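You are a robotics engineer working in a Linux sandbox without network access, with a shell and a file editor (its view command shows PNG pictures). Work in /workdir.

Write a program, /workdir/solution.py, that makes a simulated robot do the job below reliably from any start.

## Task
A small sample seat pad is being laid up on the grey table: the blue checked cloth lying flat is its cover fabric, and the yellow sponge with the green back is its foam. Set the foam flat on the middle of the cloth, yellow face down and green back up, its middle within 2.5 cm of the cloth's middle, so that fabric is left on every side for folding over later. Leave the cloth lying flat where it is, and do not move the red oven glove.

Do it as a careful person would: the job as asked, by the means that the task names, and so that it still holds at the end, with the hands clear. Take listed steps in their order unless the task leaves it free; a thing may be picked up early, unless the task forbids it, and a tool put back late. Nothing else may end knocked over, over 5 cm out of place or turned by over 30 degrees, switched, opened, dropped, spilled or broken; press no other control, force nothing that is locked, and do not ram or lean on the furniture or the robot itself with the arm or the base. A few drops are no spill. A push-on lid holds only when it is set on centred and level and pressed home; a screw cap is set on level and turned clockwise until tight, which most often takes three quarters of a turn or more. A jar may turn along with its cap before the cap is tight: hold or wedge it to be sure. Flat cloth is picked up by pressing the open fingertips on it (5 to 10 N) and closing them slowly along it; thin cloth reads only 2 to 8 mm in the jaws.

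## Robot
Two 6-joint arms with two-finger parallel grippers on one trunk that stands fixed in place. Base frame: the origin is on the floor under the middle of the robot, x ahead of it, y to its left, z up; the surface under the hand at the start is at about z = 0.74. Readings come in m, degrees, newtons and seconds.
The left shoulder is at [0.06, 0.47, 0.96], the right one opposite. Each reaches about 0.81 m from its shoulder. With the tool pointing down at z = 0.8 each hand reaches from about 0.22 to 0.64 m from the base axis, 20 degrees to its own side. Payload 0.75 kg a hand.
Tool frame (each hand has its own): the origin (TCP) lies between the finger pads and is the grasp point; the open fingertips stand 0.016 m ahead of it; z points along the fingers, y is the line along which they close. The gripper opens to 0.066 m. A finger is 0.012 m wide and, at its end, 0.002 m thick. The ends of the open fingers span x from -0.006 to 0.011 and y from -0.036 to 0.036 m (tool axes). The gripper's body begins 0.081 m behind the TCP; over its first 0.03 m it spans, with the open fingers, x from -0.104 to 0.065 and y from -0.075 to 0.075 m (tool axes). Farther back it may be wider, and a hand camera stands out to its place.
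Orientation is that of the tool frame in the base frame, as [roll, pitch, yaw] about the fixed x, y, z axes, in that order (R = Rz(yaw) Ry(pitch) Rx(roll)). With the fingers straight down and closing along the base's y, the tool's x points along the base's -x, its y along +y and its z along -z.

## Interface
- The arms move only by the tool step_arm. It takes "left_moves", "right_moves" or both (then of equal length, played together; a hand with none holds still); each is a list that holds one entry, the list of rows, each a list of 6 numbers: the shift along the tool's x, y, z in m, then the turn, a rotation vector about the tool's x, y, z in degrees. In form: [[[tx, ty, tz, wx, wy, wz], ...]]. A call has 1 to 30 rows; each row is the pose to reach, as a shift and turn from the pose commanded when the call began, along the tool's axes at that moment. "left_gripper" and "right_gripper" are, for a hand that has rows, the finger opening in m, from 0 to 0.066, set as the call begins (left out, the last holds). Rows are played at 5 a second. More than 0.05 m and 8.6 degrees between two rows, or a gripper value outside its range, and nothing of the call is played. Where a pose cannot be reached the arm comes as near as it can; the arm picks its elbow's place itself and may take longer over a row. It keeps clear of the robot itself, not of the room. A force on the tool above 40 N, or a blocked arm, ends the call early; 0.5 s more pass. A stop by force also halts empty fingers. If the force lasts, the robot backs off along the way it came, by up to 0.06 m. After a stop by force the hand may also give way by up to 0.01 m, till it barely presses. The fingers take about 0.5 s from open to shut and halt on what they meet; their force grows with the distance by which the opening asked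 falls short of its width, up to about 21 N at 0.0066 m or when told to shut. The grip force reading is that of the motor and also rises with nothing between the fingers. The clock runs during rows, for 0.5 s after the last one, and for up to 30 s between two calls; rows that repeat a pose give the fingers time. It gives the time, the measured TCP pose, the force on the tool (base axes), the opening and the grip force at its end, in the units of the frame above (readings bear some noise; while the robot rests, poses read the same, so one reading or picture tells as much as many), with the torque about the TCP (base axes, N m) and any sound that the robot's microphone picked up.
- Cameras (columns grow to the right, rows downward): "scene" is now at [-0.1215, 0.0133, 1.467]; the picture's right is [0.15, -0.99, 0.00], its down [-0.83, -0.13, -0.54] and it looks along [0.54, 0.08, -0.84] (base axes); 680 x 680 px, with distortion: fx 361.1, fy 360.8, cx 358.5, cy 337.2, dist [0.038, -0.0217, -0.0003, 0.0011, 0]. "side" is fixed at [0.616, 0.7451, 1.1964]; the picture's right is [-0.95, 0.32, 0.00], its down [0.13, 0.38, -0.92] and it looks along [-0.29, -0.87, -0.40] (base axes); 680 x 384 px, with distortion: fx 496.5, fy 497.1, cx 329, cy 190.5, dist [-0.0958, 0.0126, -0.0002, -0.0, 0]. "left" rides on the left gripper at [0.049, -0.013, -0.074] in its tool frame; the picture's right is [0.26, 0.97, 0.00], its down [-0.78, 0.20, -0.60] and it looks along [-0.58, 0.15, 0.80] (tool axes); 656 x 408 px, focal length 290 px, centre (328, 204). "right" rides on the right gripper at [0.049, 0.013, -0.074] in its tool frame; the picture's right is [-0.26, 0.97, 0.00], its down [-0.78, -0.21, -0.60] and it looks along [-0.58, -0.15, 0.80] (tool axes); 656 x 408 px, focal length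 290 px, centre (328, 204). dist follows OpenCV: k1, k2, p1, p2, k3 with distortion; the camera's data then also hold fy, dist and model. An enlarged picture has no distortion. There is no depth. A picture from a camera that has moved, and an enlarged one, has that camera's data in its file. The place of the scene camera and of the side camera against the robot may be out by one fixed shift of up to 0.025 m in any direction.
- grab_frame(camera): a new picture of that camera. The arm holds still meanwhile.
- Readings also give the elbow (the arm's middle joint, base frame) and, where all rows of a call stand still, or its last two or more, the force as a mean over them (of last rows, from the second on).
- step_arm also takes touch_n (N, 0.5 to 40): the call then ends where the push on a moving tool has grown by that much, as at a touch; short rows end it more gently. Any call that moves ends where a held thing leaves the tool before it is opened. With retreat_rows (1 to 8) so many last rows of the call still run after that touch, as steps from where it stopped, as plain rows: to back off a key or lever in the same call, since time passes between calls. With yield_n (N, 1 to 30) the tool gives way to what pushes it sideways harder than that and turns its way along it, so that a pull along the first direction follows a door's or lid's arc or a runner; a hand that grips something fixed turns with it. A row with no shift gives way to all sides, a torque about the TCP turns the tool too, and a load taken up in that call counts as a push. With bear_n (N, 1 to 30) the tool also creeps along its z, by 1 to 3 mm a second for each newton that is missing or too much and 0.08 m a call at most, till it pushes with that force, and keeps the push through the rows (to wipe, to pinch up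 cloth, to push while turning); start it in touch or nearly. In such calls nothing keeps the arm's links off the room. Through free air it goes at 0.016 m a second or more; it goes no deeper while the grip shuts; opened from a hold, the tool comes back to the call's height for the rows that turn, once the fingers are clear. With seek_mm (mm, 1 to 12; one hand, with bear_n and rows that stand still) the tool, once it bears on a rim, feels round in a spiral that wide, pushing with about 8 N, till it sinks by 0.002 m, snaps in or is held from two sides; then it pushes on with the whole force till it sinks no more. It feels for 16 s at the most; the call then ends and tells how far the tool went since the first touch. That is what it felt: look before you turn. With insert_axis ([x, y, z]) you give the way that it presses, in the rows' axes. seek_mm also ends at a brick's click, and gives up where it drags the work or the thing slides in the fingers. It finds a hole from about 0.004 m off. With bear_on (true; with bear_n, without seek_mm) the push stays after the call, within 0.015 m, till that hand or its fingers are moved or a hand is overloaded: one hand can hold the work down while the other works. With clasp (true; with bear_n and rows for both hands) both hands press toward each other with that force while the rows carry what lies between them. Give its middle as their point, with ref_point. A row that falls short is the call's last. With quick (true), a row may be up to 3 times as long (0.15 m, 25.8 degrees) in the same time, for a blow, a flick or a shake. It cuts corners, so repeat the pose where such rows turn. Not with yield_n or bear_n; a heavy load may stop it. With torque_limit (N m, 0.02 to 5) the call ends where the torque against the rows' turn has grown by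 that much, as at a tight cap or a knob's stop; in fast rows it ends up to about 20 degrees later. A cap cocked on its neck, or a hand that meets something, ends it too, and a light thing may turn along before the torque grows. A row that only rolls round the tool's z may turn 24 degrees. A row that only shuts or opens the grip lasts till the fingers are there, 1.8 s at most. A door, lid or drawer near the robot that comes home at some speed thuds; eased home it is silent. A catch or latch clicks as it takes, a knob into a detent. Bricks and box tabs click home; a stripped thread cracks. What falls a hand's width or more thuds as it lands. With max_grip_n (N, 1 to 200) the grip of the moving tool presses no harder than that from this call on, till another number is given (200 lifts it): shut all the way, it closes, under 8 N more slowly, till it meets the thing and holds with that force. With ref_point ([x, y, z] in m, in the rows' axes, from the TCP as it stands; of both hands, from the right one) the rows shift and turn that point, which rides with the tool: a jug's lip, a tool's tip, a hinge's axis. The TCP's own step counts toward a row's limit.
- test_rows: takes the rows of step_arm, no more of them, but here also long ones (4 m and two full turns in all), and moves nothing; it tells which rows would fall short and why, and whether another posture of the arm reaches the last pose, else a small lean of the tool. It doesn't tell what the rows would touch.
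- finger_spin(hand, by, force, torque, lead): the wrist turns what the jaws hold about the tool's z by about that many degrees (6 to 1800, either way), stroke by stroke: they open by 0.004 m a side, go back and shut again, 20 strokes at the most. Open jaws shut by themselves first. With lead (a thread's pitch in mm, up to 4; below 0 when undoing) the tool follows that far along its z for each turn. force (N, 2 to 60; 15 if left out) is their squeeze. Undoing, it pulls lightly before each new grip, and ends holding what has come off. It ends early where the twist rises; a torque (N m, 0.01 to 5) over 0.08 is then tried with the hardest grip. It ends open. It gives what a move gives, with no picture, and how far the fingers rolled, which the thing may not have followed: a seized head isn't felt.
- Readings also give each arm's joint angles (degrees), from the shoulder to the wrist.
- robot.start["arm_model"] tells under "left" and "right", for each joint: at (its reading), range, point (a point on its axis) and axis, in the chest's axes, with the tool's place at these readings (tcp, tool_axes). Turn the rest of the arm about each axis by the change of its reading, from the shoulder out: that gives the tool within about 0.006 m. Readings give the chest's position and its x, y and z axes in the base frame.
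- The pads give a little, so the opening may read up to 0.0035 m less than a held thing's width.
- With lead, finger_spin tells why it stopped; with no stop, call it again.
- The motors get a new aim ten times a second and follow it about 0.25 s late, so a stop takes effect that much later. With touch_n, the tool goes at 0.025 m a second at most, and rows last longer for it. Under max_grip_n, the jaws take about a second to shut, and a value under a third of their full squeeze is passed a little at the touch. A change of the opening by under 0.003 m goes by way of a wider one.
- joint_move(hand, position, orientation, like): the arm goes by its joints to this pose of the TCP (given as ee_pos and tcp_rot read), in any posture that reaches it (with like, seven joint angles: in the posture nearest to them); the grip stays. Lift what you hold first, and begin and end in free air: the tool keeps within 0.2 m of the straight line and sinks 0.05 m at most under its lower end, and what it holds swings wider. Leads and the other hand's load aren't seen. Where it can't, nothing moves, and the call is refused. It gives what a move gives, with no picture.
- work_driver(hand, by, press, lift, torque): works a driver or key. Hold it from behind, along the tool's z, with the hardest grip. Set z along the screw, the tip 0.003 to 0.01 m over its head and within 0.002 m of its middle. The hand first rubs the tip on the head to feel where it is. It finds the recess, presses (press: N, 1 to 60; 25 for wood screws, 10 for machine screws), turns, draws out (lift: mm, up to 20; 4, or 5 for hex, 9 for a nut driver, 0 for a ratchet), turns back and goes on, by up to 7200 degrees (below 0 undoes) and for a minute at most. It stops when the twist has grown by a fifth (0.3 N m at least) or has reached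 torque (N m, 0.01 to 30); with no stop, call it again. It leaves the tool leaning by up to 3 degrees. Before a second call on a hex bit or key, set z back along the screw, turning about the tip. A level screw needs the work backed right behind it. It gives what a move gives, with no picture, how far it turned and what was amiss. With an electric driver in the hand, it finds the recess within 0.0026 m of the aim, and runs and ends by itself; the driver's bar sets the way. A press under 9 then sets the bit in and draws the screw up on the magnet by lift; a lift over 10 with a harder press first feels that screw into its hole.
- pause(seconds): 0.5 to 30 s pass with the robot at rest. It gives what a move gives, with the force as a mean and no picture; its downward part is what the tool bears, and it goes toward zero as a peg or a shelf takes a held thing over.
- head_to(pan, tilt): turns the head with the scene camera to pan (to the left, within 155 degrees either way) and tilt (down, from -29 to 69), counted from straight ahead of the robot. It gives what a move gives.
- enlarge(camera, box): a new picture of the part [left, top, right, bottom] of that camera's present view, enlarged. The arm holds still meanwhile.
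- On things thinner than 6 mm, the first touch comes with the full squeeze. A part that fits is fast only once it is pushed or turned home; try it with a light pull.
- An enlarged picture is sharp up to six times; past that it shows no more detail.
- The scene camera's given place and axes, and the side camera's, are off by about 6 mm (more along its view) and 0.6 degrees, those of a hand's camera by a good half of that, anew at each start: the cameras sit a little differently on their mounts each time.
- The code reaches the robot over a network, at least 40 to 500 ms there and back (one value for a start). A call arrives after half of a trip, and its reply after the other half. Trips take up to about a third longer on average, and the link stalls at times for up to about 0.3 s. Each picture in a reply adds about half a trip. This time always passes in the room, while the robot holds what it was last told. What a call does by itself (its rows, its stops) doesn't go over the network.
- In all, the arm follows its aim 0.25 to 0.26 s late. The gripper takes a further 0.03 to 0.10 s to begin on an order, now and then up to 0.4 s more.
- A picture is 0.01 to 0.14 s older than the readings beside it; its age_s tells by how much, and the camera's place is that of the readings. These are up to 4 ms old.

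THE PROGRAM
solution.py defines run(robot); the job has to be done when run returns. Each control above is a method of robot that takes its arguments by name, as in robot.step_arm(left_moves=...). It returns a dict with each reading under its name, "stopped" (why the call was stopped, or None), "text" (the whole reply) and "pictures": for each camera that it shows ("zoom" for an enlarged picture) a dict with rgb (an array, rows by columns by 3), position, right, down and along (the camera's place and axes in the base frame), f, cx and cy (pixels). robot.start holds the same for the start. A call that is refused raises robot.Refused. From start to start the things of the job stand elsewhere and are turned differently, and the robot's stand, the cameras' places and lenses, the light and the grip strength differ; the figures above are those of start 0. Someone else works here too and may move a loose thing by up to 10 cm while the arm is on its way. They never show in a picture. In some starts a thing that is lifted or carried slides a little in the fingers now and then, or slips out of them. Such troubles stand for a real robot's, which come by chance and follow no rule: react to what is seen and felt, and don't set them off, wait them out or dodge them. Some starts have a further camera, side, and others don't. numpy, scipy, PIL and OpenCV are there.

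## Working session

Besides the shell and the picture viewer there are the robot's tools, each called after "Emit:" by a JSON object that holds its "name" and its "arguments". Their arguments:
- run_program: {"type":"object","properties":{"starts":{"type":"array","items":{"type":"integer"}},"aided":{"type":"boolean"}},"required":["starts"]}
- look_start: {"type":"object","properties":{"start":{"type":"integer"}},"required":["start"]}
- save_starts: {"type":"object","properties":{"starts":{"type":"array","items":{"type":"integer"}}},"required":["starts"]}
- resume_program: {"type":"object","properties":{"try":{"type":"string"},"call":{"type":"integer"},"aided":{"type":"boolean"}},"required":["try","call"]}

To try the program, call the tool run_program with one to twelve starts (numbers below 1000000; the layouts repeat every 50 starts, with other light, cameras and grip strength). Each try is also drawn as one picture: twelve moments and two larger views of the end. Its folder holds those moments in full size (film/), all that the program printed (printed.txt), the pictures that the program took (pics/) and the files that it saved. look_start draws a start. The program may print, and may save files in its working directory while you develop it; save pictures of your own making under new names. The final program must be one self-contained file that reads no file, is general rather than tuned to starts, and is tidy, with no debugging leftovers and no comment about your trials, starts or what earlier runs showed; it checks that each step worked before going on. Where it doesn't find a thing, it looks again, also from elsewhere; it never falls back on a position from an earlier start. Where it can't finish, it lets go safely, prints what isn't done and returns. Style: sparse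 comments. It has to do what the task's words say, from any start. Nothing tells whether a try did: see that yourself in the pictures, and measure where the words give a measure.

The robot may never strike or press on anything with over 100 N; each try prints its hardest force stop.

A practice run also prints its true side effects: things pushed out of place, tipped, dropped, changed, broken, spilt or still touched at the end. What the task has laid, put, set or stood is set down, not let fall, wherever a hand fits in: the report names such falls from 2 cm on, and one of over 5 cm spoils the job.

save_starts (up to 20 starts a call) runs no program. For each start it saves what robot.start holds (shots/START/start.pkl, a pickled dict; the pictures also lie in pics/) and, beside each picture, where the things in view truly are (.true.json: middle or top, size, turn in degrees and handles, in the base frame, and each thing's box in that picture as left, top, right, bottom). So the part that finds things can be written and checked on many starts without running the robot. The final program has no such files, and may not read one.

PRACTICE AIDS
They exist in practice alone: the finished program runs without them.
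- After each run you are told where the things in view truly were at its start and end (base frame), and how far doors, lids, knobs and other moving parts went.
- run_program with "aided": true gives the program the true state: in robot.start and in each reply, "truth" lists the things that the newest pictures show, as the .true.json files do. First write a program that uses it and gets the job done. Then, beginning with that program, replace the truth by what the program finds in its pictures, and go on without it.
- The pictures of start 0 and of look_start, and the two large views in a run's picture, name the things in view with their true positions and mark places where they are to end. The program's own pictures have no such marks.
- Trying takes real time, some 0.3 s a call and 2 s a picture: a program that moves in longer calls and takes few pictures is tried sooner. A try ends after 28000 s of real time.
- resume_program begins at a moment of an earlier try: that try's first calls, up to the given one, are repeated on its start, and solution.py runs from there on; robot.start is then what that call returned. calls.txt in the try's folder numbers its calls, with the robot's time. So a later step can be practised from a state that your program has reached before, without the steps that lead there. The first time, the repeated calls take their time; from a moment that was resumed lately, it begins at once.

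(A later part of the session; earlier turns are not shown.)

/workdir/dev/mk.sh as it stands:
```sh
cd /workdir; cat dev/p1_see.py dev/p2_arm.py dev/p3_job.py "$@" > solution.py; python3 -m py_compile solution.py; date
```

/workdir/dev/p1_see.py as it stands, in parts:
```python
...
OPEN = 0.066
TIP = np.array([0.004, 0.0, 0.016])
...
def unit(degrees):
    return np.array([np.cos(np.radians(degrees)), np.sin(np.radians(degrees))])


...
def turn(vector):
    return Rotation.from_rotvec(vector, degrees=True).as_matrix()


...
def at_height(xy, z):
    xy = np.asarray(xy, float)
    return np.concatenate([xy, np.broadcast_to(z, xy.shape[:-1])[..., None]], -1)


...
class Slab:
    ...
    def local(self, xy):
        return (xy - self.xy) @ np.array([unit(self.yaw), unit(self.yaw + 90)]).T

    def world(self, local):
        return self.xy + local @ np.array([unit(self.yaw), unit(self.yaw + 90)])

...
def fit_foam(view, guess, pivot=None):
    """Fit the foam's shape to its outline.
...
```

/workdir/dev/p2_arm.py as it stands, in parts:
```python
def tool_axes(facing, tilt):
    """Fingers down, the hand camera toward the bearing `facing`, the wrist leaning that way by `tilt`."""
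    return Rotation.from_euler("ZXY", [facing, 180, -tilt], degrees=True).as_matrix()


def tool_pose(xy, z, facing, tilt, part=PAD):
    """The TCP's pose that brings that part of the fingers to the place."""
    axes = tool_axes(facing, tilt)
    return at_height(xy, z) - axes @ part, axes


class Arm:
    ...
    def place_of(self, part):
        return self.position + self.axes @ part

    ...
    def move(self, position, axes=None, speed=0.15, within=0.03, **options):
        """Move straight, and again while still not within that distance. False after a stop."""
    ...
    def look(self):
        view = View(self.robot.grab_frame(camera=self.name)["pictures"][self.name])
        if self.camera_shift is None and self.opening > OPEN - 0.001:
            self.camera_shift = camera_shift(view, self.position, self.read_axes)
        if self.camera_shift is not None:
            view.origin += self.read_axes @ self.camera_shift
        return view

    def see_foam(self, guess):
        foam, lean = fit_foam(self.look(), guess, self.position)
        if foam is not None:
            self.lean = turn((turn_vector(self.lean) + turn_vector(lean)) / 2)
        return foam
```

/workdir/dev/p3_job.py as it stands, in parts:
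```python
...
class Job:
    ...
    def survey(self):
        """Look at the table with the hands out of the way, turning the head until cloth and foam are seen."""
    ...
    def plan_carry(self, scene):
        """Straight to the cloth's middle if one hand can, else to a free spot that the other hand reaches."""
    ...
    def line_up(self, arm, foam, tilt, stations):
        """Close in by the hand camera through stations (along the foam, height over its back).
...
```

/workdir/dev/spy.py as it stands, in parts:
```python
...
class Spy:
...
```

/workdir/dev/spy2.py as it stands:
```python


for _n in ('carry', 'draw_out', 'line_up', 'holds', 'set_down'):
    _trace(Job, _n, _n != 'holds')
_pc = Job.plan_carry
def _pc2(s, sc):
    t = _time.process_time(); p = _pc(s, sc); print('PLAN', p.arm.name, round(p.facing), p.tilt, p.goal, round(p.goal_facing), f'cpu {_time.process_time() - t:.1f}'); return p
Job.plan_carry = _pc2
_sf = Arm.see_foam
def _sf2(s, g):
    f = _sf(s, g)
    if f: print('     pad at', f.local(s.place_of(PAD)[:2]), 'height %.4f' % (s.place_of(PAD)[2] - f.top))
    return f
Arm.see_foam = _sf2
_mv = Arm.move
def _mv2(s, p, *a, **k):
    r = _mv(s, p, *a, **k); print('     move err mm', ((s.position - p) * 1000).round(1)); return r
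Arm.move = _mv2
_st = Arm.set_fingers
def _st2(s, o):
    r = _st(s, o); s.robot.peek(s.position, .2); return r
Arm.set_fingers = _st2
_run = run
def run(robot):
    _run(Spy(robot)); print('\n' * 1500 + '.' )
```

```bash
cd /workdir && cat dev/mont.py; ls runs/008_start22 runs/008_start22/pics | head -80; grep -v '^$' runs/008_start15/printed.txt | sed 's/ open0.2[0-9]//; s/the commanded pose is now the measured one//; s/ C\[.*top0.756//' | cut -c1-230 | grep -v 'grab_frame\|enlarge' | head -90
```

```text
import sys,glob,cv2,numpy as np,os
W=int(os.environ.get('W',500));C=int(os.environ.get('C',4));H=int(os.environ.get('H',W*0.75))
fs=sys.argv[1:];ims=[]
for f in fs:
    im=cv2.imread(f);k=min(W/im.shape[1],H/im.shape[0]);im=cv2.resize(im,None,fx=k,fy=k,interpolation=cv2.INTER_AREA)
    o=np.zeros((H,W,3),'uint8');o[:im.shape[0],:im.shape[1]]=im[:H,:W]
    cv2.putText(o,(f.split('/')[1].split('_')[-1]+' ' if f.startswith('runs') else '')+os.path.basename(f)[:-4],(5,18),0,.55,(0,255,255),2);ims.append(o)
while len(ims)%C:ims.append(ims[0]*0)
cv2.imwrite('/workdir/dev/m.jpg',np.vstack([np.hstack(ims[i:i+C]) for i in range(0,len(ims),C)]))
runs/008_start22:
c002_scene.pkl
c003_scene.pkl
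c005_right.pkl
c007_right.pkl
c009_right.pkl
c012_side.pkl
c013_right.pkl
c015_right.pkl
c016_right.pkl
c018_side.pkl
c021_scene.pkl
c022_scene.pkl
c024_right.pkl
c026_right.pkl
c028_right.pkl
c031_side.pkl
c032_right.pkl
c035_right.pkl
c036_right.pkl
c038_side.pkl
c041_scene.pkl
c042_scene.pkl
c044_right.pkl
c046_right.pkl
c048_right.pkl
c051_side.pkl
c052_right.pkl
c054_right.pkl
c056_right.pkl
c058_right.pkl
c060_side.pkl
c063_scene.pkl
c064_scene.pkl
calls.txt
film
film.png
pics
printed.txt
solution.py

runs/008_start22/pics:
000_left.json
000_left.png
000_right.json
000_right.png
000_scene.json
000_scene.png
000_side.json
000_side.png
002_scene.json
002_scene.png
003_zoom.json
003_zoom.png
005_right.json
005_right.png
008_right.json
008_right.png
010_right.json
010_right.png
013_zoom.json
013_zoom.png
014_right.json
014_right.png
017_right.json
017_right.png
018_right.json
018_right.png
020_zoom.json
020_zoom.png
024_scene.json
024_scene.png
025_zoom.json
025_zoom.png
027_right.json
027_right.png
030_right.json
030_right.png
032_right.json
032_right.png
  #1 t3.1 l n12 p[0.3284,0.3774,0.9819] r[180.0,0.6,110.0] F[12.4,-5.1,3.6] w0.0659 g0.0 r n12 p[0.3267,-0.3806,0.9789] r[179.5,0.9,-110.3] F[11.9,4.6,2.3] w0.0658 g0.1 | S[0.305,0.228,0.756] yaw90 top0.772 
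  = find_cloth <[ 0.3724 -0.1081] yaw0.1 top0.7460>
  = fit_foam (<[0.3133 0.2168] yaw88.8 top0.7710> rv[0. 0. 0.])
  = find_cloth <[ 0.3715 -0.1081] yaw0.2 top0.7460>
  = fit_foam (<[0.3137 0.2166] yaw89.4 top0.7710> rv[0. 0. 0.])
  = bare_share 1.0000
>> carry (Job Scene)
PLAN left 89 30 [ 0.3715 -0.1081] 90 cpu 0.0
>> line_up (Job left <[0.3137 0.2166] yaw89.4 top0.7710> 30 list)
  #4 t7.3 l n7 p[0.3161,0.2608,0.8581] r[-179.6,29.3,89.3] F[3.9,0.3,5.6] w0.0659 g0.0 | S[0.305,0.228,0.756] yaw90 top0.772 
     move err mm [ 2.   4.6 -5.1]
  = camera_shift [ 0.0008 -0.0018 -0.0046]
  = fit_foam (<[0.3004 0.2366] yaw88.8 top0.7744> rv[-2.1  0.1  0. ])
     pad at [ 0.025  -0.0151] height 0.0765
  #6 t9.8 l n4 p[0.3014,0.2358,0.8235] r[-179.9,29.1,89.2] F[4.0,-0.2,6.2] w0.0659 g0.1 | S[0.305,0.228,0.756] yaw90 top0.772 
     move err mm [ 1.  -0.3  1.9]
  = fit_foam (<[0.2993 0.2343] yaw88.9 top0.7736> rv[-2.4  0.3  0. ])
     pad at [ 0.0019 -0.0021] height 0.0427
  #8 t11.9 l n3 p[0.2989,0.234,0.8017] r[179.8,28.4,88.6] F[5.2,0.2,6.2] w0.0659 g0.1 | S[0.305,0.228,0.756] yaw90 top0.772 
     move err mm [-0.4  0.1  0.9]
  = fit_foam (<[0.2985 0.2338] yaw88.8 top0.7728> rv[-2.3  0.2  0. ])
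     pad at [ 0.0007 -0.0004] height 0.0217
  = line_up <[0.2985 0.2338] yaw88.8 top0.7728>
  #10 t14.5 l n6 p[0.2988,0.2331,0.7678] r[179.8,27.7,88.8] F[-7.5,7.2,7.4] w0.0659 g0.1 | S[0.305,0.228,0.756] yaw90 top0.772 
     move err mm [ 0.3 -0.2 -1.2]
  #11 t16.1 l n3 p[0.2996,0.2323,0.7678] r[179.6,27.9,88.7] F[-0.2,0.6,-0.5] w0.0437 g4.8 | S[0.307,0.227,0.756] yaw91 top0.772 stopped in row 2 (left hand): the held thing left the tool; 
  = holds True
  #14 t18.8 l n4 p[0.2983,0.2351,0.7939] r[179.7,28.0,88.9] F[8.6,-6.9,-9.5] w0.0422 g5.4 | S[0.304,0.23,0.78] yaw91 top0.797 
     move err mm [-0.2  1.8 -1.9]
  = holds False
>> set_down (Job left 0.7646)
  = holds False
  #17 t22.8 l n3 p[0.2987,0.234,0.7945] r[179.2,28.4,88.3] F[2.8,-3.4,0.0] w0.066 g0.0 | S[0.304,0.228,0.756] yaw90 top0.772 
  = set_down None
  = carry None
  #19 t25.0 l n4 p[0.2996,0.2336,0.8595] r[179.6,28.1,88.8] F[-1.3,1.5,-10.2] w0.066 g0.0 | S[0.304,0.228,0.756] yaw90 top0.772 
     move err mm [ 0.9 -0.4 -0.5]
  #20 t27.2 l n7 p[0.329,0.3779,0.9804] r[179.3,-1.2,109.8] F[0.2,0.3,-8.1] w0.066 g0.0 | S[0.304,0.228,0.756] yaw90 top0.772 
  = find_cloth <[ 0.3723 -0.1081] yaw0.0 top0.7460>
  = fit_foam (<[0.3129 0.2166] yaw89.0 top0.7710> rv[0. 0. 0.])
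  = find_cloth <[ 0.3715 -0.1081] yaw0.2 top0.7460>
  = fit_foam (<[0.3129 0.2162] yaw89.4 top0.7710> rv[0. 0. 0.])
  = bare_share 1.0000
>> carry (Job Scene)
PLAN left 89 30 [ 0.3715 -0.1081] 90 cpu 0.0
>> line_up (Job left <[0.3129 0.2162] yaw89.4 top0.7710> 30 list)
  #23 t31.5 l n7 p[0.3125,0.2614,0.8608] r[-179.7,27.0,89.6] F[2.8,0.3,6.1] w0.066 g0.2 | S[0.304,0.228,0.756] yaw90 top0.772 
     move err mm [-0.8  5.6 -2.4]
  = fit_foam (<[0.3006 0.2366] yaw88.8 top0.7751> rv[-2. -0.  0.])
     pad at [ 0.0256 -0.0113] height 0.0785
  #25 t33.8 l n4 p[0.3001,0.2356,0.8232] r[179.7,28.2,88.8] F[3.1,-0.5,6.5] w0.066 g0.1 | S[0.304,0.228,0.756] yaw90 top0.772 
     move err mm [-0.5 -0.5  0.9]
  = fit_foam (<[0.2985 0.2347] yaw88.7 top0.7739> rv[-2.1  0.2  0. ])
     pad at [ 0.0013 -0.0016] height 0.0421
  #27 t35.9 l n3 p[0.2983,0.2328,0.8] r[-179.8,27.9,88.6] F[0.7,1.6,5.6] w0.066 g0.0 | S[0.304,0.228,0.756] yaw90 top0.772 
     move err mm [-0.2 -1.5 -1.1]
  = fit_foam (<[0.298  0.2334] yaw88.6 top0.7727> rv[-2.4  0.3  0. ])
     pad at [-0.0002 -0.0003] height 0.0201
  = line_up <[0.298  0.2334] yaw88.6 top0.7727>
  #29 t38.5 l n5 p[0.2983,0.2327,0.7711] r[-179.9,27.7,88.7] F[-0.3,1.7,8.1] w0.066 g0.0 | S[0.303,0.228,0.758] yaw90 top0.778 
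     move err mm [ 0.3 -0.2  2.2]
  #30 t40.2 l n3 p[0.2992,0.2308,0.7711] r[179.5,28.4,88.6] F[2.0,-1.0,1.9] w0.0432 g4.6 | S[0.303,0.227,0.758] yaw88 top0.779 stopped in row 2 (left hand): the held thing left the tool; 
  = holds True
  #33 t43.4 l n4 p[0.298,0.2327,0.7987] r[-180.0,27.7,88.5] F[2.4,-2.3,1.4] w0.0417 g0.1 | S[0.295,0.23,0.769] yaw89 top0.797 stopped in row 4 (left hand): the held thing left the tool; 
     move err mm [ 0.  -0.2 -0.4]
  = holds False
>> set_down (Job left 0.7679)
  = holds False
  #36 t46.0 l n3 p[0.298,0.2327,0.7987] r[-179.9,27.8,88.7] F[3.2,-1.6,1.4] w0.0656 g0.0 | S[0.305,0.231,0.756] yaw91 top0.772 
  = set_down None
  = carry None
  #38 t48.1 l n4 p[0.2959,0.2338,0.858] r[-179.4,27.5,88.9] F[-3.2,0.5,-10.1] w0.0656 g0.0 | S[0.305,0.231,0.756] yaw91 top0.772 
     move err mm [-2.1  1.1 -2. ]
  #39 t50.4 l n7 p[0.3296,0.3781,0.98] r[178.9,-1.8,110.2] F[0.4,-0.9,-9.6] w0.0656 g0.1 | S[0.305,0.231,0.756] yaw91 top0.772 
  = find_cloth <[ 0.3723 -0.1081] yaw0.0 top0.7460>
  = fit_foam (<[0.3137 0.2191] yaw90.6 top0.7710> rv[0. 0. 0.])
  = find_cloth <[ 0.3715 -0.1081] yaw0.2 top0.7460>
  = fit_foam (<[0.3138 0.2185] yaw91.0 top0.7710> rv[0. 0. 0.])
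  = bare_share 1.0000
>> carry (Job Scene)
PLAN left 91 30 [ 0.3715 -0.1081] 90 cpu 0.0
>> line_up (Job left <[0.3138 0.2185] yaw91.0 top0.7710> 30 list)
  #42 t54.6 l n7 p[0.3126,0.2627,0.8623] r[-179.8,27.0,91.1] F[3.4,0.2,6.5] w0.0656 g0.3 | S[0.305,0.231,0.756] yaw91 top0.772 
     move err mm [-0.5  4.7 -0.9]
  = fit_foam (<[0.3017 0.2411] yaw90.4 top0.7753> rv[-1.1 -0.1  0. ])
     pad at [ 0.0221 -0.011 ] height 0.0798
  #44 t57.0 l n4 p[0.3018,0.24,0.8225] r[179.8,28.3,90.1] F[3.6,0.1,5.3] w0.0656 g0.0 | S[0.305,0.231,0.756] yaw91 top0.772 
     move err mm [ 0.1 -0.7 -0. ]
  = fit_foam (<[0.2999 0.2375] yaw90.2 top0.7739> rv[-2.  -0.2  0. ])
     pad at [ 0.0029 -0.0019] height 0.0414
```

```bash
cd /workdir && P=runs/008_start22/pics; W=656 H=408 C=3 python3 dev/mont.py $P/005_right.png $P/008_right.png $P/010_right.png $P/013_zoom.png $P/014_right.png $P/017_right.png
```

```text
(no output)
```

View /workdir/dev/m.jpg

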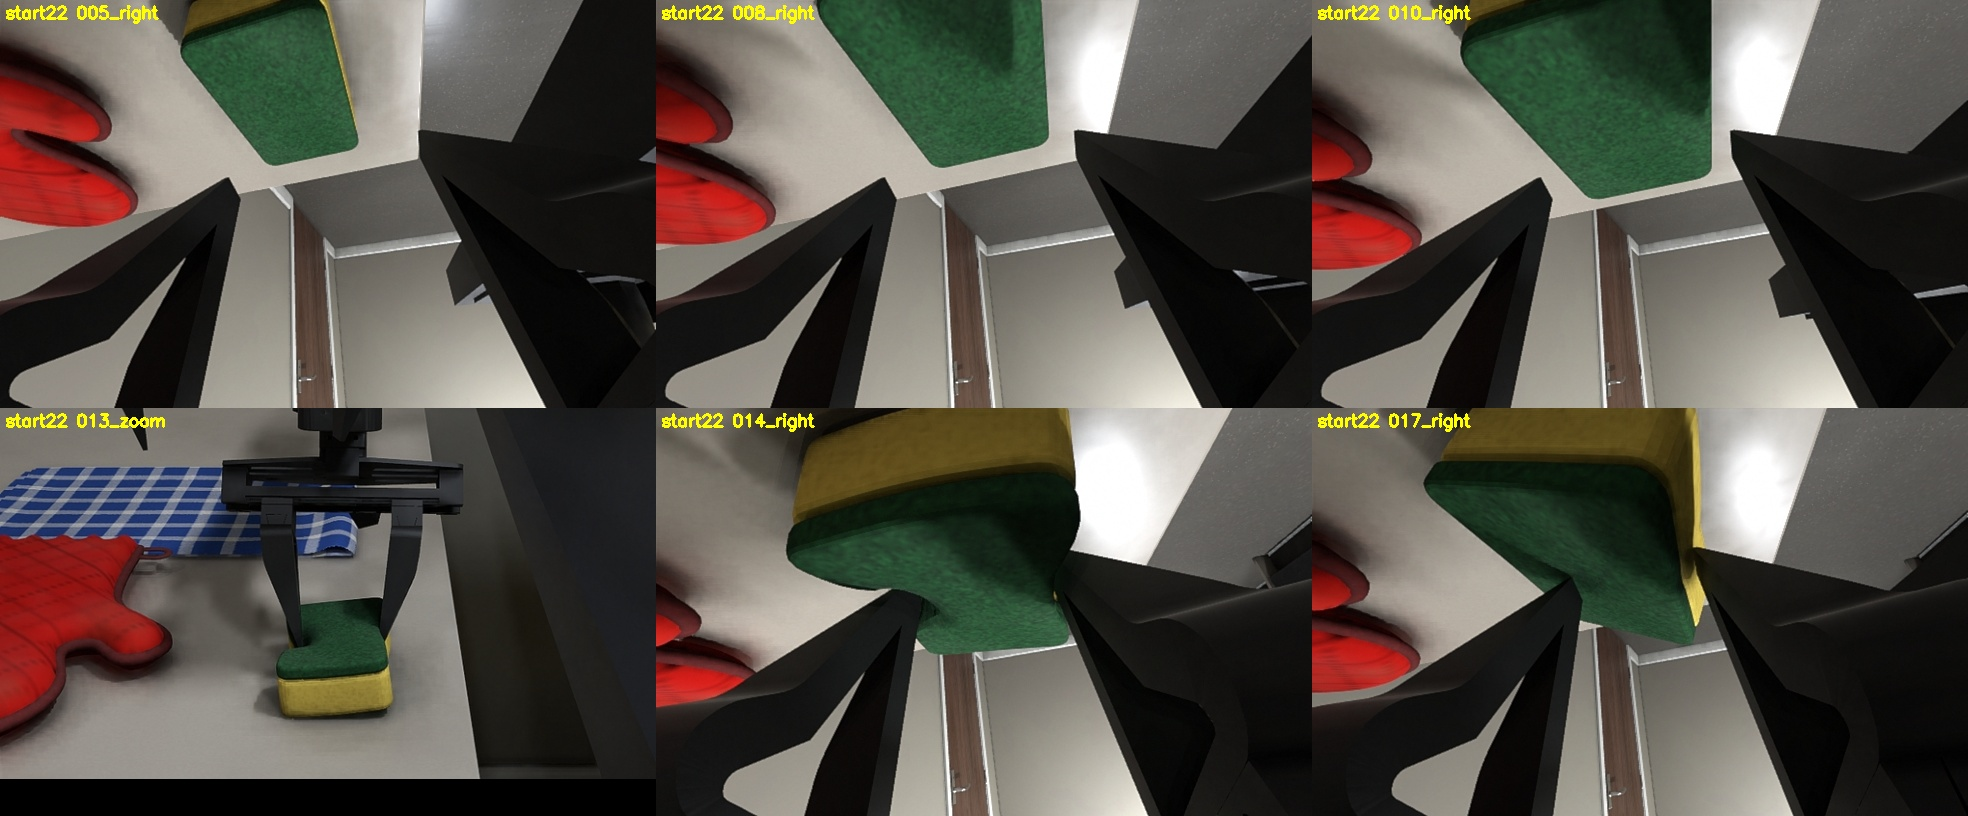

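```bash
cd /workdir && cat > dev/e5.py <<'EOF'


def rolled(foam, tilt, roll, across, height, along=0.0):
    side = np.sign(roll) if roll else 1.0
    axes = turn(-roll * at_height(unit(foam.yaw), 0)) @ tool_axes(foam.yaw, tilt)
    return at_height(foam.world([along, side * across]), foam.top + height) - axes @ (TIP + [0, -side * OPEN / 2, 0]), axes


def run(robot):
    import builtins
    robot = Spy(robot)
    job = Job(robot)
    scene = job.survey()
    plan = job.plan_carry(scene)
    arm, tilt = plan.arm, plan.tilt
    foam = replace(scene.foam, yaw=plan.facing)
    foam = job.line_up(arm, foam, tilt, [(0.01 + 0.001 * tilt, 0.085), (0, 0.04)])
    S = lambda: (np.array(robot.truth['sponge']['centre']), robot.truth['sponge']['top_z'])
    for off in (0, 0.002, -0.002):
        foam = job.line_up(arm, foam, tilt, [(0, 0.04), (0, 0.02)])
        o = ''
        for h in (0.013, 0.004, -0.011):
            arm.move(*tool_pose(foam.world([0, off]), foam.top + h, foam.yaw, tilt), speed=0.03)
            f = fit_foam(arm.look(), foam, arm.position)[0]
            o += f" | h{h} read {foam.local(arm.place_of(TIP)[:2])[1]*1000:.1f} seen {f.local(arm.place_of(TIP)[:2])[1]*1000 if f else np.nan:.1f} top {S()[1]}"
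        print('RES straight', off, o)
    for off in (0, 0.003, -0.003, 0.005, -0.005):
        roll = 16
        arm.move(*tool_pose(foam.xy, foam.top + 0.04, foam.yaw, tilt), speed=0.08)
        for h in (0.03, 0.012):
            arm.move(*rolled(foam, tilt, roll, 0.0305 + 0.008, h), speed=0.08)
            foam = arm.see_foam(foam) or foam
        o = f'{S()[0]}'
        for r, a, h in ((roll, 0.008, -0.010), (roll, -0.002, -0.010), (1e-3, -0.005, -0.012), (1e-3, -0.003, -0.021)):
            arm.move(*rolled(foam, tilt, r, 0.0305 + a + off, h), speed=0.03)
            arm.look()
            o += f" | {foam.local(arm.place_of(TIP + [0, -OPEN / 2, 0])[:2])[1]*1000-30.5:.1f} {S()[0]} top {S()[1]}"
        print('RES hook', off, o)
    print(' ' * 2000 + '.')
EOF
sed -i "s/print('\\\\n' \* 1500 + '.' )/print(' ' * 2000 + '.')/" dev/spy2.py; tail -2 dev/spy2.py; sh dev/mk.sh dev/spy.py dev/spy2.py dev/e5.py
```

```text
def run(robot):
    _run(Spy(robot)); print(' ' * 2000 + '.')
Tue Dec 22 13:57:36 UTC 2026
```

Emit:
{"name": "run_program", "arguments": {"starts": [0,15,22,9], "aided": true}}

```text
start 0: the program ran to its end; ended at 114 s after 104 calls; force stops 0; side effects: sponge is still touched; picture: runs/009_start0/film.png
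truly, at the start (base frame, m): sponge middle [0.299, 0.03, 0.756]; staff table top [0.43, -0.225, 0.74], turned 90.0 degrees; tea towel middle [0.37, -0.152, 0.743], its own corners [[0.537, -0.266, 0.741], [0.535, -0.261, 0.743], [0.528, -0.262, 0.744], [0.524, -0.262, 0.746]], 26% lying open; oven glove middle [0.568, 0.08, 0.754], turned 90.0 degrees
truly, at the end (base frame, m): sponge middle [0.288, 0.035, 0.756]; staff table top [0.43, -0.225, 0.74], turned 90.0 degrees; tea towel middle [0.37, -0.152, 0.743], its own corners [[0.537, -0.266, 0.741], [0.535, -0.261, 0.743], [0.528, -0.262, 0.744], [0.524, -0.262, 0.746]], 26% lying open; oven glove middle [0.568, 0.08, 0.754], turned 90.0 degrees
 open0.26 
  #103 t113.1 r n3 p[0.284,0.0387,0.7767] r[-179.3,1.3,-96.4] F[-8.6,-19.5,4.3] w0.0661 g0.1 | S[0.288,0.035,0.756] yaw82 top0.772 C[0.37,-0.152,0.743] top0.756 open0.26 
     move err mm [1.4 1.5 5. ]
  #104 grab_frame right | S[0.288,0.035,0.756] yaw82 top0.772 C[0.37,-0.152,0.743] top0.756 open0.26 
RES hook -0.005 [0.295 0.032 0.756] | 2.9 [0.295 0.032 0.756] top 0.772 | -8.2 [0.287 0.034 0.756] top 0.772 | -9.9 [0.286 0.034 0.756] top 0.772 | -6.6 [0.288 0.035 0.756] top 0.772
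                                                                                                                                                                                                                                                                                                                                                                                                                                                                                                                                                                                                                                                                                                                                                                                                                                                                                                                                                                                                                                                                                                                                                                                                                                                                                                                                                                                                                                                                                                                                                                                                                                                                                                                                                                                                                                                                                                                                                                                                                                                                                .

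start 15: the program ran to its end; ended at 126 s after 110 calls; force stops 0; side effects: sponge is still touched; picture: runs/009_start15/film.png
truly, at the start (base frame, m): sponge middle [0.305, 0.228, 0.756]; staff table top [0.43, -0.175, 0.74], turned 90.0 degrees; tea towel middle [0.37, -0.102, 0.743], its own corners [[0.537, -0.216, 0.741], [0.535, -0.211, 0.743], [0.529, -0.212, 0.744], [0.524, -0.212, 0.746]], 26% lying open; oven glove middle [0.66, 0.179, 0.754], turned 91.0 degrees
truly, at the end (base frame, m): sponge middle [0.327, 0.224, 0.757]; staff table top [0.43, -0.175, 0.74], turned 90.0 degrees; tea towel middle [0.37, -0.102, 0.743], its own corners [[0.537, -0.216, 0.741], [0.535, -0.211, 0.743], [0.529, -0.212, 0.744], [0.524, -0.212, 0.746]], 26% lying open; oven glove middle [0.66, 0.179, 0.754], turned 91.0 degrees
open0.26 
  #109 t125.3 l n3 p[0.3219,0.2329,0.7688] r[-179.8,28.6,94.3] F[-8.2,6.6,9.6] w0.0659 g0.0 | S[0.327,0.224,0.757] yaw94 top0.775 C[0.37,-0.102,0.743] top0.756 open0.26 
     move err mm [-0.  -0.5  0.6]
  #110 grab_frame left | S[0.327,0.224,0.757] yaw94 top0.775 C[0.37,-0.102,0.743] top0.756 open0.26 
RES hook -0.005 [0.321 0.224 0.756] | 1.2 [0.321 0.224 0.756] top 0.772 | -4.9 [0.325 0.225 0.756] top 0.772 | -8.4 [0.327 0.224 0.756] top 0.773 | -7.8 [0.327 0.224 0.757] top 0.775
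                                                                                                                                                                                                                                                                                                                                                                                                                                                                                                                                                                                                                                                                                                                                                                                                                                                                                                                                                                                                                                                                                                                                                                                                                                                                                                                                                                                                                                                                                                                                                                                                                                                                                                                                                                                                                                                                                                                                                                                                                                                                                .

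start 22: the program ran to its end; ended at 90 s after 104 calls; force stops 0; side effects: none; picture: runs/009_start22/film.png
truly, at the start (base frame, m): sponge middle [0.308, 0.126, 0.756]; staff table top [0.53, -0.275, 0.74], turned 90.0 degrees; tea towel middle [0.47, -0.202, 0.743], its own corners [[0.637, -0.316, 0.741], [0.635, -0.311, 0.743], [0.628, -0.312, 0.744], [0.624, -0.312, 0.746]], 26% lying open; oven glove middle [0.509, 0.079, 0.754], turned 90.0 degrees
truly, at the end (base frame, m): sponge middle [0.291, 0.161, 0.756]; staff table top [0.53, -0.275, 0.74], turned 90.0 degrees; oven glove middle [0.509, 0.079, 0.754], turned 90.0 degrees; tea towel middle [0.47, -0.202, 0.743], its own corners [[0.637, -0.316, 0.741], [0.635, -0.311, 0.743], [0.628, -0.312, 0.744], [0.624, -0.312, 0.746]], 26% lying open
pen0.26 
  #103 t89.3 r n3 p[0.2967,0.1418,0.7816] r[177.0,31.3,-115.7] F[-8.1,-20.8,6.2] w0.0662 g0.0 | S[0.291,0.161,0.756] yaw64 top0.772 C[0.47,-0.202,0.743] top0.756 open0.26 
     move err mm [1.  0.5 2.3]
  #104 grab_frame right | S[0.291,0.161,0.756] yaw64 top0.772 C[0.47,-0.202,0.743] top0.756 open0.26 
RES hook -0.005 [0.3   0.152 0.756] | 2.1 [0.3   0.153 0.756] top 0.772 | -5.5 [0.294 0.156 0.756] top 0.772 | -10.6 [0.29  0.16  0.758] top 0.776 | -7.2 [0.291 0.161 0.756] top 0.772
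                                                                                                                                                                                                                                                                                                                                                                                                                                                                                                                                                                                                                                                                                                                                                                                                                                                                                                                                                                                                                                                                                                                                                                                                                                                                                                                                                                                                                                                                                                                                                                                                                                                                                                                                                                                                                                                                                                                                                                                                                                                                                .

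start 9: the program ran to its end; ended at 106 s after 104 calls; force stops 0; side effects: sponge is still touched; picture: runs/009_start9/film.png
truly, at the start (base frame, m): sponge middle [0.32, 0.162, 0.756]; staff table top [0.48, -0.225, 0.74], turned 90.0 degrees; tea towel middle [0.42, -0.152, 0.743], its own corners [[0.587, -0.266, 0.741], [0.585, -0.261, 0.743], [0.578, -0.262, 0.744], [0.574, -0.262, 0.746]], 26% lying open; oven glove middle [0.674, 0.129, 0.754], turned 90.0 degrees
truly, at the end (base frame, m): sponge middle [0.353, 0.166, 0.756]; staff table top [0.48, -0.225, 0.74], turned 90.0 degrees; tea towel middle [0.42, -0.152, 0.743], its own corners [[0.587, -0.266, 0.741], [0.585, -0.261, 0.743], [0.578, -0.262, 0.744], [0.574, -0.262, 0.746]], 26% lying open; oven glove middle [0.674, 0.129, 0.754], turned 90.0 degrees
 open0.26 
  #103 t105.2 l n3 p[0.3512,0.1656,0.774] r[-178.8,1.4,101.7] F[2.3,-1.6,6.5] w0.0661 g0.1 | S[0.353,0.166,0.756] yaw99 top0.772 C[0.42,-0.152,0.743] top0.756 open0.26 
     move err mm [-0.4  1.3  0.4]
  #104 grab_frame left | S[0.353,0.166,0.756] yaw99 top0.772 C[0.42,-0.152,0.743] top0.756 open0.26 
RES hook -0.005 [0.347 0.165 0.756] | 2.7 [0.348 0.165 0.756] top 0.772 | -6.9 [0.354 0.166 0.756] top 0.772 | -9.9 [0.354 0.166 0.756] top 0.772 | -7.7 [0.353 0.166 0.756] top 0.772
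                                                                                                                                                                                                                                                                                                                                                                                                                                                                                                                                                                                                                                                                                                                                                                                                                                                                                                                                                                                                                                                                                                                                                                                                                                                                                                                                                                                                                                                                                                                                                                                                                                                                                                                                                                                                                                                                                                                                                                                                                                                                                .
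```

```bash
cd /workdir; for d in runs/009_*; do echo $d; grep 'RES\|PLAN' $d/printed.txt; done
```

```text
runs/009_start0
PLAN right 270 0 [ 0.3598 -0.1547] 271 cpu 0.0
RES straight 0  | h0.013 read 2.0 seen 1.6 top 0.772 | h0.004 read -1.0 seen -1.3 top 0.772 | h-0.011 read 3.0 seen -3.0 top 0.785
RES straight 0.002  | h0.013 read 2.0 seen 2.2 top 0.772 | h0.004 read 2.1 seen 2.3 top 0.772 | h-0.011 read -0.2 seen 3.4 top 0.782
RES straight -0.002  | h0.013 read -3.2 seen -3.1 top 0.772 | h0.004 read 0.5 seen 0.3 top 0.772 | h-0.011 read -2.0 seen 3.9 top 0.775
RES hook 0 [0.316 0.026 0.756] | 5.5 [0.316 0.026 0.756] top 0.772 | -2.8 [0.313 0.028 0.758] top 0.775 | -4.4 [0.312 0.028 0.756] top 0.772 | -1.0 [0.313 0.029 0.756] top 0.772
RES hook 0.003 [0.313 0.029 0.756] | 12.8 [0.313 0.029 0.756] top 0.772 | -2.5 [0.31  0.03  0.756] top 0.772 | -2.0 [0.309 0.03  0.757] top 0.774 | 0.6 [0.311 0.033 0.757] top 0.774
RES hook -0.003 [0.312 0.032 0.756] | 3.8 [0.312 0.032 0.756] top 0.772 | -5.4 [0.306 0.034 0.758] top 0.776 | -7.6 [0.304 0.035 0.756] top 0.772 | -4.4 [0.305 0.035 0.756] top 0.772
RES hook 0.005 [0.295 0.032 0.756] | 14.1 [0.295 0.032 0.756] top 0.772 | 1.2 [0.295 0.032 0.756] top 0.772 | 1.2 [0.294 0.032 0.757] top 0.775 | 2.6 [0.294 0.032 0.757] top 0.775
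RES hook -0.005 [0.295 0.032 0.756] | 2.9 [0.295 0.032 0.756] top 0.772 | -8.2 [0.287 0.034 0.756] top 0.772 | -9.9 [0.286 0.034 0.756] top 0.772 | -6.6 [0.288 0.035 0.756] top 0.772
runs/009_start15
PLAN left 89 30 [ 0.3715 -0.1081] 90 cpu 0.0
RES straight 0  | h0.013 read 0.8 seen -0.0 top 0.772 | h0.004 read -2.4 seen -2.7 top 0.772 | h-0.011 read 2.7 seen -5.0 top 0.786
RES straight 0.002  | h0.013 read 3.6 seen 3.2 top 0.772 | h0.004 read 0.8 seen 1.3 top 0.773 | h-0.011 read 2.4 seen -4.2 top 0.778
RES straight -0.002  | h0.013 read -4.6 seen -4.3 top 0.772 | h0.004 read 0.1 seen -0.2 top 0.772 | h-0.011 read -4.0 seen -0.6 top 0.772
RES hook 0 [0.312 0.229 0.756] | 5.9 [0.312 0.229 0.756] top 0.772 | -1.2 [0.316 0.228 0.756] top 0.772 | -4.0 [0.316 0.228 0.756] top 0.772 | -4.7 [0.317 0.228 0.756] top 0.772
RES hook 0.003 [0.316 0.228 0.756] | 11.7 [0.316 0.228 0.756] top 0.772 | 1.3 [0.317 0.228 0.756] top 0.772 | -2.0 [0.318 0.226 0.756] top 0.772 | -0.1 [0.318 0.226 0.756] top 0.772
RES hook -0.003 [0.316 0.226 0.756] | 4.3 [0.316 0.226 0.756] top 0.772 | -3.6 [0.321 0.225 0.756] top 0.772 | -6.7 [0.323 0.224 0.756] top 0.772 | -6.1 [0.323 0.224 0.756] top 0.772
RES hook 0.005 [0.323 0.224 0.756] | 14.0 [0.323 0.224 0.756] top 0.772 | 3.5 [0.323 0.224 0.756] top 0.772 | -0.6 [0.324 0.224 0.756] top 0.772 | 1.7 [0.322 0.224 0.756] top 0.772
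RES hook -0.005 [0.321 0.224 0.756] | 1.2 [0.321 0.224 0.756] top 0.772 | -4.9 [0.325 0.225 0.756] top 0.772 | -8.4 [0.327 0.224 0.756] top 0.773 | -7.8 [0.327 0.224 0.757] top 0.775
runs/009_start22
PLAN right 270 30 [ 0.4496 -0.1863] 271 cpu 0.0
RES straight 0  | h0.013 read -0.0 seen -0.5 top 0.772 | h0.004 read -0.0 seen -0.9 top 0.772 | h-0.011 read 3.1 seen 3.7 top 0.781
RES straight 0.002  | h0.013 read 4.2 seen 4.0 top 0.772 | h0.004 read 0.5 seen 0.8 top 0.772 | h-0.011 read 2.9 seen 1.9 top 0.772
RES straight -0.002  | h0.013 read -2.6 seen -2.7 top 0.772 | h0.004 read -0.7 seen -1.8 top 0.773 | h-0.011 read -0.2 seen 2.7 top 0.777
RES hook 0 [0.308 0.126 0.756] | 8.6 [0.308 0.126 0.756] top 0.772 | -1.8 [0.304 0.127 0.756] top 0.772 | -5.4 [0.3   0.131 0.761] top 0.782 | -3.4 [0.302 0.133 0.76 ] top 0.78
RES hook 0.003 [0.304 0.132 0.756] | 10.3 [0.304 0.132 0.756] top 0.772 | 1.5 [0.303 0.133 0.756] top 0.772 | -3.0 [0.3   0.138 0.761] top 0.782 | 0.3 [0.302 0.14  0.759] top 0.778
RES hook -0.003 [0.304 0.139 0.756] | 3.8 [0.304 0.139 0.756] top 0.772 | -3.7 [0.299 0.143 0.756] top 0.772 | -8.9 [0.295 0.149 0.76 ] top 0.781 | -4.5 [0.297 0.149 0.758] top 0.776
RES hook 0.005 [0.299 0.149 0.756] | 13.4 [0.299 0.149 0.756] top 0.772 | 2.8 [0.299 0.149 0.756] top 0.772 | -0.2 [0.295 0.151 0.761] top 0.784 | 1.9 [0.298 0.153 0.759] top 0.78
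RES hook -0.005 [0.3   0.152 0.756] | 2.1 [0.3   0.153 0.756] top 0.772 | -5.5 [0.294 0.156 0.756] top 0.772 | -10.6 [0.29  0.16  0.758] top 0.776 | -7.2 [0.291 0.161 0.756] top 0.772
runs/009_start9
PLAN left 89 0 [0.31 0.06] 90 cpu 2.8
RES straight 0  | h0.013 read 0.2 seen 0.0 top 0.772 | h0.004 read 0.6 seen 0.8 top 0.772 | h-0.011 read -1.5 seen 2.5 top 0.78
RES straight 0.002  | h0.013 read 2.9 seen 2.9 top 0.772 | h0.004 read 1.5 seen 1.9 top 0.772 | h-0.011 read 0.8 seen 3.2 top 0.776
RES straight -0.002  | h0.013 read -1.8 seen -1.5 top 0.772 | h0.004 read -1.5 seen -1.1 top 0.772 | h-0.011 read -2.4 seen -1.1 top 0.772
RES hook 0 [0.321 0.162 0.756] | 8.1 [0.321 0.162 0.756] top 0.772 | -2.1 [0.322 0.162 0.756] top 0.772 | -4.0 [0.322 0.162 0.756] top 0.772 | -3.2 [0.321 0.162 0.756] top 0.772
RES hook 0.003 [0.336 0.163 0.756] | 11.8 [0.336 0.163 0.756] top 0.772 | 0.2 [0.336 0.163 0.756] top 0.772 | -2.0 [0.336 0.163 0.757] top 0.774 | -0.8 [0.337 0.163 0.758] top 0.778
RES hook -0.003 [0.334 0.163 0.756] | 3.8 [0.334 0.163 0.756] top 0.772 | -3.4 [0.336 0.164 0.756] top 0.772 | -7.7 [0.338 0.163 0.756] top 0.772 | -6.2 [0.338 0.163 0.756] top 0.772
RES hook 0.005 [0.35  0.165 0.756] | 13.8 [0.35  0.165 0.756] top 0.772 | 3.8 [0.35  0.165 0.756] top 0.772 | -1.8 [0.35  0.165 0.757] top 0.774 | -0.3 [0.35  0.165 0.757] top 0.777
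RES hook -0.005 [0.347 0.165 0.756] | 2.7 [0.348 0.165 0.756] top 0.772 | -6.9 [0.354 0.166 0.756] top 0.772 | -9.9 [0.354 0.166 0.756] top 0.772 | -7.7 [0.353 0.166 0.756] top 0.772
```

```bash
cd /workdir && grep -v '^$' runs/009_start9/printed.txt | sed 's/ open0.2[0-9]//; s/ C\[.*top0.756//' | cut -c1-200 | sed -n 10,62p; ls runs/009_start9/pics | grep png | tr '\n' ' '; cat shots/9/pics/000_scene.true.json | python3 -c "
import json,sys
for t in json.load(sys.stdin):
    if t['name']=='sponge': print(t)"; head -c 1500 runs/009_start9/calls.txt
```

```text
>> line_up (Job left <[0.3063 0.1688] yaw89.4 top0.7710> 0 list)
  #4 t9.7 l n7 p[0.3065,0.1786,0.861] r[179.9,-1.1,89.2] F[-7.5,9.2,2.3] w0.0661 g0.0 | S[0.32,0.162,0.756] yaw90 top0.772 
     move err mm [ 0.2  3.8 -1. ]
  #5 grab_frame left | S[0.32,0.162,0.756] yaw90 top0.772 
  = camera_shift [0.0005 0.0028 0.003 ]
  = fit_foam (<[0.316 0.163] yaw90.9 top0.7807> rv[1.5 0.8 0. ])
     pad at [0.02   0.0091] height 0.0745
  #6 t11.7 l n4 p[0.3149,0.1571,0.8269] r[179.6,1.0,90.9] F[-7.7,9.7,3.3] w0.0661 g0.0 | S[0.32,0.162,0.756] yaw90 top0.772 
     move err mm [-1.1 -1.9  0.2]
  #7 grab_frame left | S[0.32,0.162,0.756] yaw90 top0.772 
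  = fit_foam (<[0.317  0.1622] yaw91.1 top0.7794> rv[1.3 0.3 0. ])
     pad at [-0.0011  0.0022] height 0.0415
  #8 t13.2 l n2 p[0.3178,0.1578,0.8246] r[179.7,1.1,91.2] F[-9.0,8.5,3.8] w0.0661 g0.1 | S[0.32,0.162,0.756] yaw90 top0.772 
     move err mm [ 0.7 -0.4 -0.8]
  #9 grab_frame left | S[0.32,0.162,0.756] yaw90 top0.772 
  = fit_foam (<[0.3166 0.1628] yaw91.0 top0.7793> rv[1.4 1.  0. ])
     pad at [-0.001  -0.0011] height 0.0393
  = line_up <[0.3166 0.1628] yaw91.0 top0.7793>
>> line_up (Job left <[0.3166 0.1628] yaw91.0 top0.7793> 0 list)
  #10 t14.8 l n2 p[0.3161,0.1613,0.8224] r[179.5,0.9,91.0] F[10.2,-11.4,-5.2] w0.0661 g0.1 | S[0.32,0.162,0.756] yaw90 top0.772 
     move err mm [-0.6  2.5 -2.9]
  #11 grab_frame left | S[0.32,0.162,0.756] yaw90 top0.772 
  = fit_foam (<[0.3169 0.1629] yaw90.9 top0.7795> rv[1.4 0.6 0. ])
     pad at [0.0024 0.0008] height 0.0369
  #12 t16.5 l n3 p[0.3163,0.1579,0.8075] r[179.4,1.4,91.0] F[-0.1,1.0,5.5] w0.0661 g0.1 | S[0.32,0.162,0.756] yaw90 top0.772 
     move err mm [-0.6 -1.   2. ]
  #13 grab_frame left | S[0.32,0.162,0.756] yaw90 top0.772 
  = fit_foam (<[0.3171 0.1635] yaw90.9 top0.7786> rv[1.5 0.5 0. ])
     pad at [-0.0016  0.0009] height 0.0229
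  = line_up <[0.3171 0.1635] yaw90.9 top0.7786>
  #14 t18.2 l n3 p[0.317,0.1601,0.7972] r[179.4,1.4,90.8] F[0.2,-1.6,6.8] w0.0661 g0.2 | S[0.32,0.162,0.756] yaw90 top0.772 
     move err mm [-0.2  0.6 -0.4]
  #15 grab_frame left | S[0.32,0.162,0.756] yaw90 top0.772 
  = fit_foam (<[0.317 0.164] yaw91.0 top0.7777> rv[1.4 0.5 0. ])
  #16 t20.1 l n3 p[0.3166,0.1597,0.7882] r[179.6,1.5,91.0] F[1.3,-0.9,6.6] w0.0661 g0.0 | S[0.32,0.162,0.756] yaw90 top0.772 
     move err mm [-0.6  0.2 -0.4]
  #17 grab_frame left | S[0.32,0.162,0.756] yaw90 top0.772 
  = fit_foam (<[0.3173 0.1639] yaw91.1 top0.7775> rv[1.5 0.5 0. ])
  #18 t22.0 l n4 p[0.3186,0.1604,0.7745] r[179.1,1.2,90.9] F[-3.8,5.8,8.2] w0.0661 g0.1 | S[0.322,0.162,0.759] yaw91 top0.78 
     move err mm [1.4 0.9 0.9]
  #19 grab_frame left | S[0.322,0.162,0.759] yaw91 top0.78 
  = fit_foam (<[0.3211 0.1638] yaw91.4 top0.7796> rv[ 2.4 -7.6  0. ])
RES straight 0  | h0.013 read 0.2 seen 0.0 top 0.772 | h0.004 read 0.6 seen 0.8 top 0.772 | h-0.011 read -1.5 seen 2.5 top 0.78
>> line_up (Job left <[0.3171 0.1635] yaw90.9 top0.7786> 0 list)
  #20 t23.8 l n3 p[0.3173,0.1571,0.8221] r[179.7,1.5,90.8] F[-0.3,-0.2,-9.9] w0.0661 g0.1 | S[0.32,0.162,0.756] yaw90 top0.772 
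     move err mm [ 0.1 -2.4 -2.5]
  #21 grab_frame left | S[0.32,0.162,0.756] yaw90 top0.772 
  = fit_foam (<[0.3177 0.163 ] yaw90.7 top0.7794> rv[1.4 0.1 0. ])
     pad at [-0.0019  0.0005] height 0.0366
  #22 t25.6 l n3 p[0.3181,0.1615,0.8079] r[179.3,1.2,90.7] F[0.5,-2.2,5.7] w0.0661 g0.1 | S[0.32,0.162,0.756] yaw90 top0.772 
     move err mm [0.4 2.5 2.5]
  #23 grab_frame left | S[0.32,0.162,0.756] yaw90 top0.772 
  = fit_foam (<[0.3173 0.1637] yaw90.8 top0.7788> rv[1.5 0.7 0. ])
000_left.png 000_right.png 000_scene.png 000_side.png 002_scene.png 003_zoom.png 006_left.png 008_left.png 010_left.png 013_left.png 015_left.png 017_left.png 020_left.png 022_left.png 024_left.png 027_left.png 029_left.png 031_left.png 034_left.png 036_left.png 038_left.png 041_left.png 043_left.png 045_left.png 049_left.png 051_left.png 054_left.png 056_left.png 058_left.png 061_left.png 064_left.png 067_left.png 069_left.png 071_left.png 074_left.png 076_left.png 080_left.png 082_left.png 084_left.png 087_left.png 089_left.png 091_left.png 095_left.png 097_left.png 100_left.png 102_left.png 104_left.png 107_left.png 110_left.png 113_left.png 115_left.png 117_left.png 120_left.png 122_left.png 1 2.9 s step_arm
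2 3.2 s grab_frame
3 4.1 s enlarge
4 9.7 s step_arm
5 9.9 s grab_frame
6 11.7 s step_arm
7 11.9 s grab_frame
8 13.2 s step_arm
9 13.4 s grab_frame
10 14.8 s step_arm
11 15.0 s grab_frame
12 16.5 s step_arm
13 16.7 s grab_frame
14 18.2 s step_arm
15 18.4 s grab_frame
16 20.1 s step_arm
17 20.3 s grab_frame
18 22.0 s step_arm
19 22.2 s grab_frame
20 23.8 s step_arm
21 24.1 s grab_frame
22 25.6 s step_arm
23 25.8 s grab_frame
24 27.3 s step_arm
25 27.5 s grab_frame
26 29.0 s step_arm
27 29.2 s grab_frame
28 30.9 s step_arm
29 31.1 s grab_frame
30 32.6 s step_arm
31 32.9 s grab_frame
32 34.2 s step_arm
33 34.4 s grab_frame
34 35.9 s step_arm
35 36.1 s grab_frame
36 37.6 s step_arm
37 38.0 s grab_frame
38 39.7 s step_arm
39 39.9 s grab_frame
40 41.8 s step_arm
41 43.3 s step_arm
42 43.5 s grab_frame
43 45.0 s step_arm
44 45.2 s grab_frame
45 47.4 s step_arm
46 47.6 s grab_frame
47 49.1 s step_arm
48 49.4 s grab_frame
49 51.0 s step_arm
50 51.2 s grab_frame
51 52.7 s step_arm
52 53.0 s grab_frame
53 54.8 s step_arm
54 56.4 s step_arm
55 56.6 s grab_frame
56 58.1 s step_arm
57 58.3 s grab_frame
58 60.4 s step_arm
59 60.6 s grab_frame
60 62.0 s step_arm
61 62.2 s grab_frame
62 64.0 s step_arm
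63 64.2 s grab_frame
64 65.7 s step_arm
65 65.9 s grab_frame
66 67.8 s step_arm
67 69.3 s step_arm
68 69.5 s grab_frame
69 71.0 s step_arm
70 71.2 s grab_frame
71 73.4 s step_arm
72 73.6 s grab_frame
73 75.1 s step_arm
74 75.3 s grab_frame
75 77.0 s step_arm
76 77.2 s grab_frameTraceback (most recent call last):
  File "<string>", line 4, in <module>
    if t['name']=='sponge': print(t)
       ~^^^^^^^^
TypeError: string indices must be integers, not 'str'
```

```bash
cd /workdir && python3 -c "
import json,glob
for s in (0,9,15,22,52):
    d=json.load(open(f'shots/{s}/pics/000_scene.true.json'))
    for t in (d['things'] if 'things' in d else list(d.values())[0]):
        if t['name']=='sponge': print(t)"; P=runs/009_start9/pics; Q=runs/009_start22/pics; ls $Q | grep png | head -14 | tr '\n' ' ';  W=656 H=408 C=3 python3 dev/mont.py $P/017_left.png $P/020_left.png $P/022_left.png $Q/017_right.png $Q/020_right.png $Q/022_right.png
```

```text
{'name': 'sponge', 'centre': [0.299, 0.03, 0.756], 'corners': [[0.269, 0.075, 0.743], [0.269, -0.015, 0.743], [0.329, -0.015, 0.743], [0.329, 0.075, 0.769]], 'top_z': 0.772, 'box': [362, 337, 406, 372]}
{'name': 'sponge', 'centre': [0.32, 0.162, 0.756], 'corners': [[0.29, 0.207, 0.743], [0.29, 0.117, 0.743], [0.35, 0.117, 0.743], [0.35, 0.207, 0.769]], 'top_z': 0.772, 'box': [251, 369, 294, 400]}
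{'name': 'sponge', 'centre': [0.305, 0.228, 0.756], 'corners': [[0.275, 0.273, 0.743], [0.275, 0.183, 0.743], [0.335, 0.183, 0.743], [0.335, 0.273, 0.769]], 'top_z': 0.772, 'box': [197, 301, 241, 335]}
{'name': 'sponge', 'centre': [0.308, 0.126, 0.756], 'corners': [[0.278, 0.171, 0.743], [0.278, 0.081, 0.743], [0.338, 0.081, 0.743], [0.338, 0.171, 0.769]], 'top_z': 0.772, 'box': [287, 378, 328, 406]}
{'name': 'sponge', 'centre': [0.298, 0.003, 0.756], 'corners': [[0.268, 0.048, 0.743], [0.268, -0.042, 0.743], [0.328, -0.042, 0.769], [0.328, 0.048, 0.769]], 'top_z': 0.772, 'box': [300, 407, 339, 415]}
000_left.png 000_right.png 000_scene.png 000_side.png 002_scene.png 003_zoom.png 005_right.png 008_right.png 010_right.png 012_right.png 014_right.png 017_right.png 019_right.png 021_right.png [ WARN:0@0.033] global loadsave.cpp:275 findDecoder imread_('runs/009_start22/pics/020_right.png'): can't open/read file: check file path/integrity
Traceback (most recent call last):
  File "/workdir/dev/mont.py", line 5, in <module>
    im=cv2.imread(f);k=min(W/im.shape[1],H/im.shape[0]);im=cv2.resize(im,None,fx=k,fy=k,interpolation=cv2.INTER_AREA)
                             ^^^^^^^^
AttributeError: 'NoneType' object has no attribute 'shape'
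```

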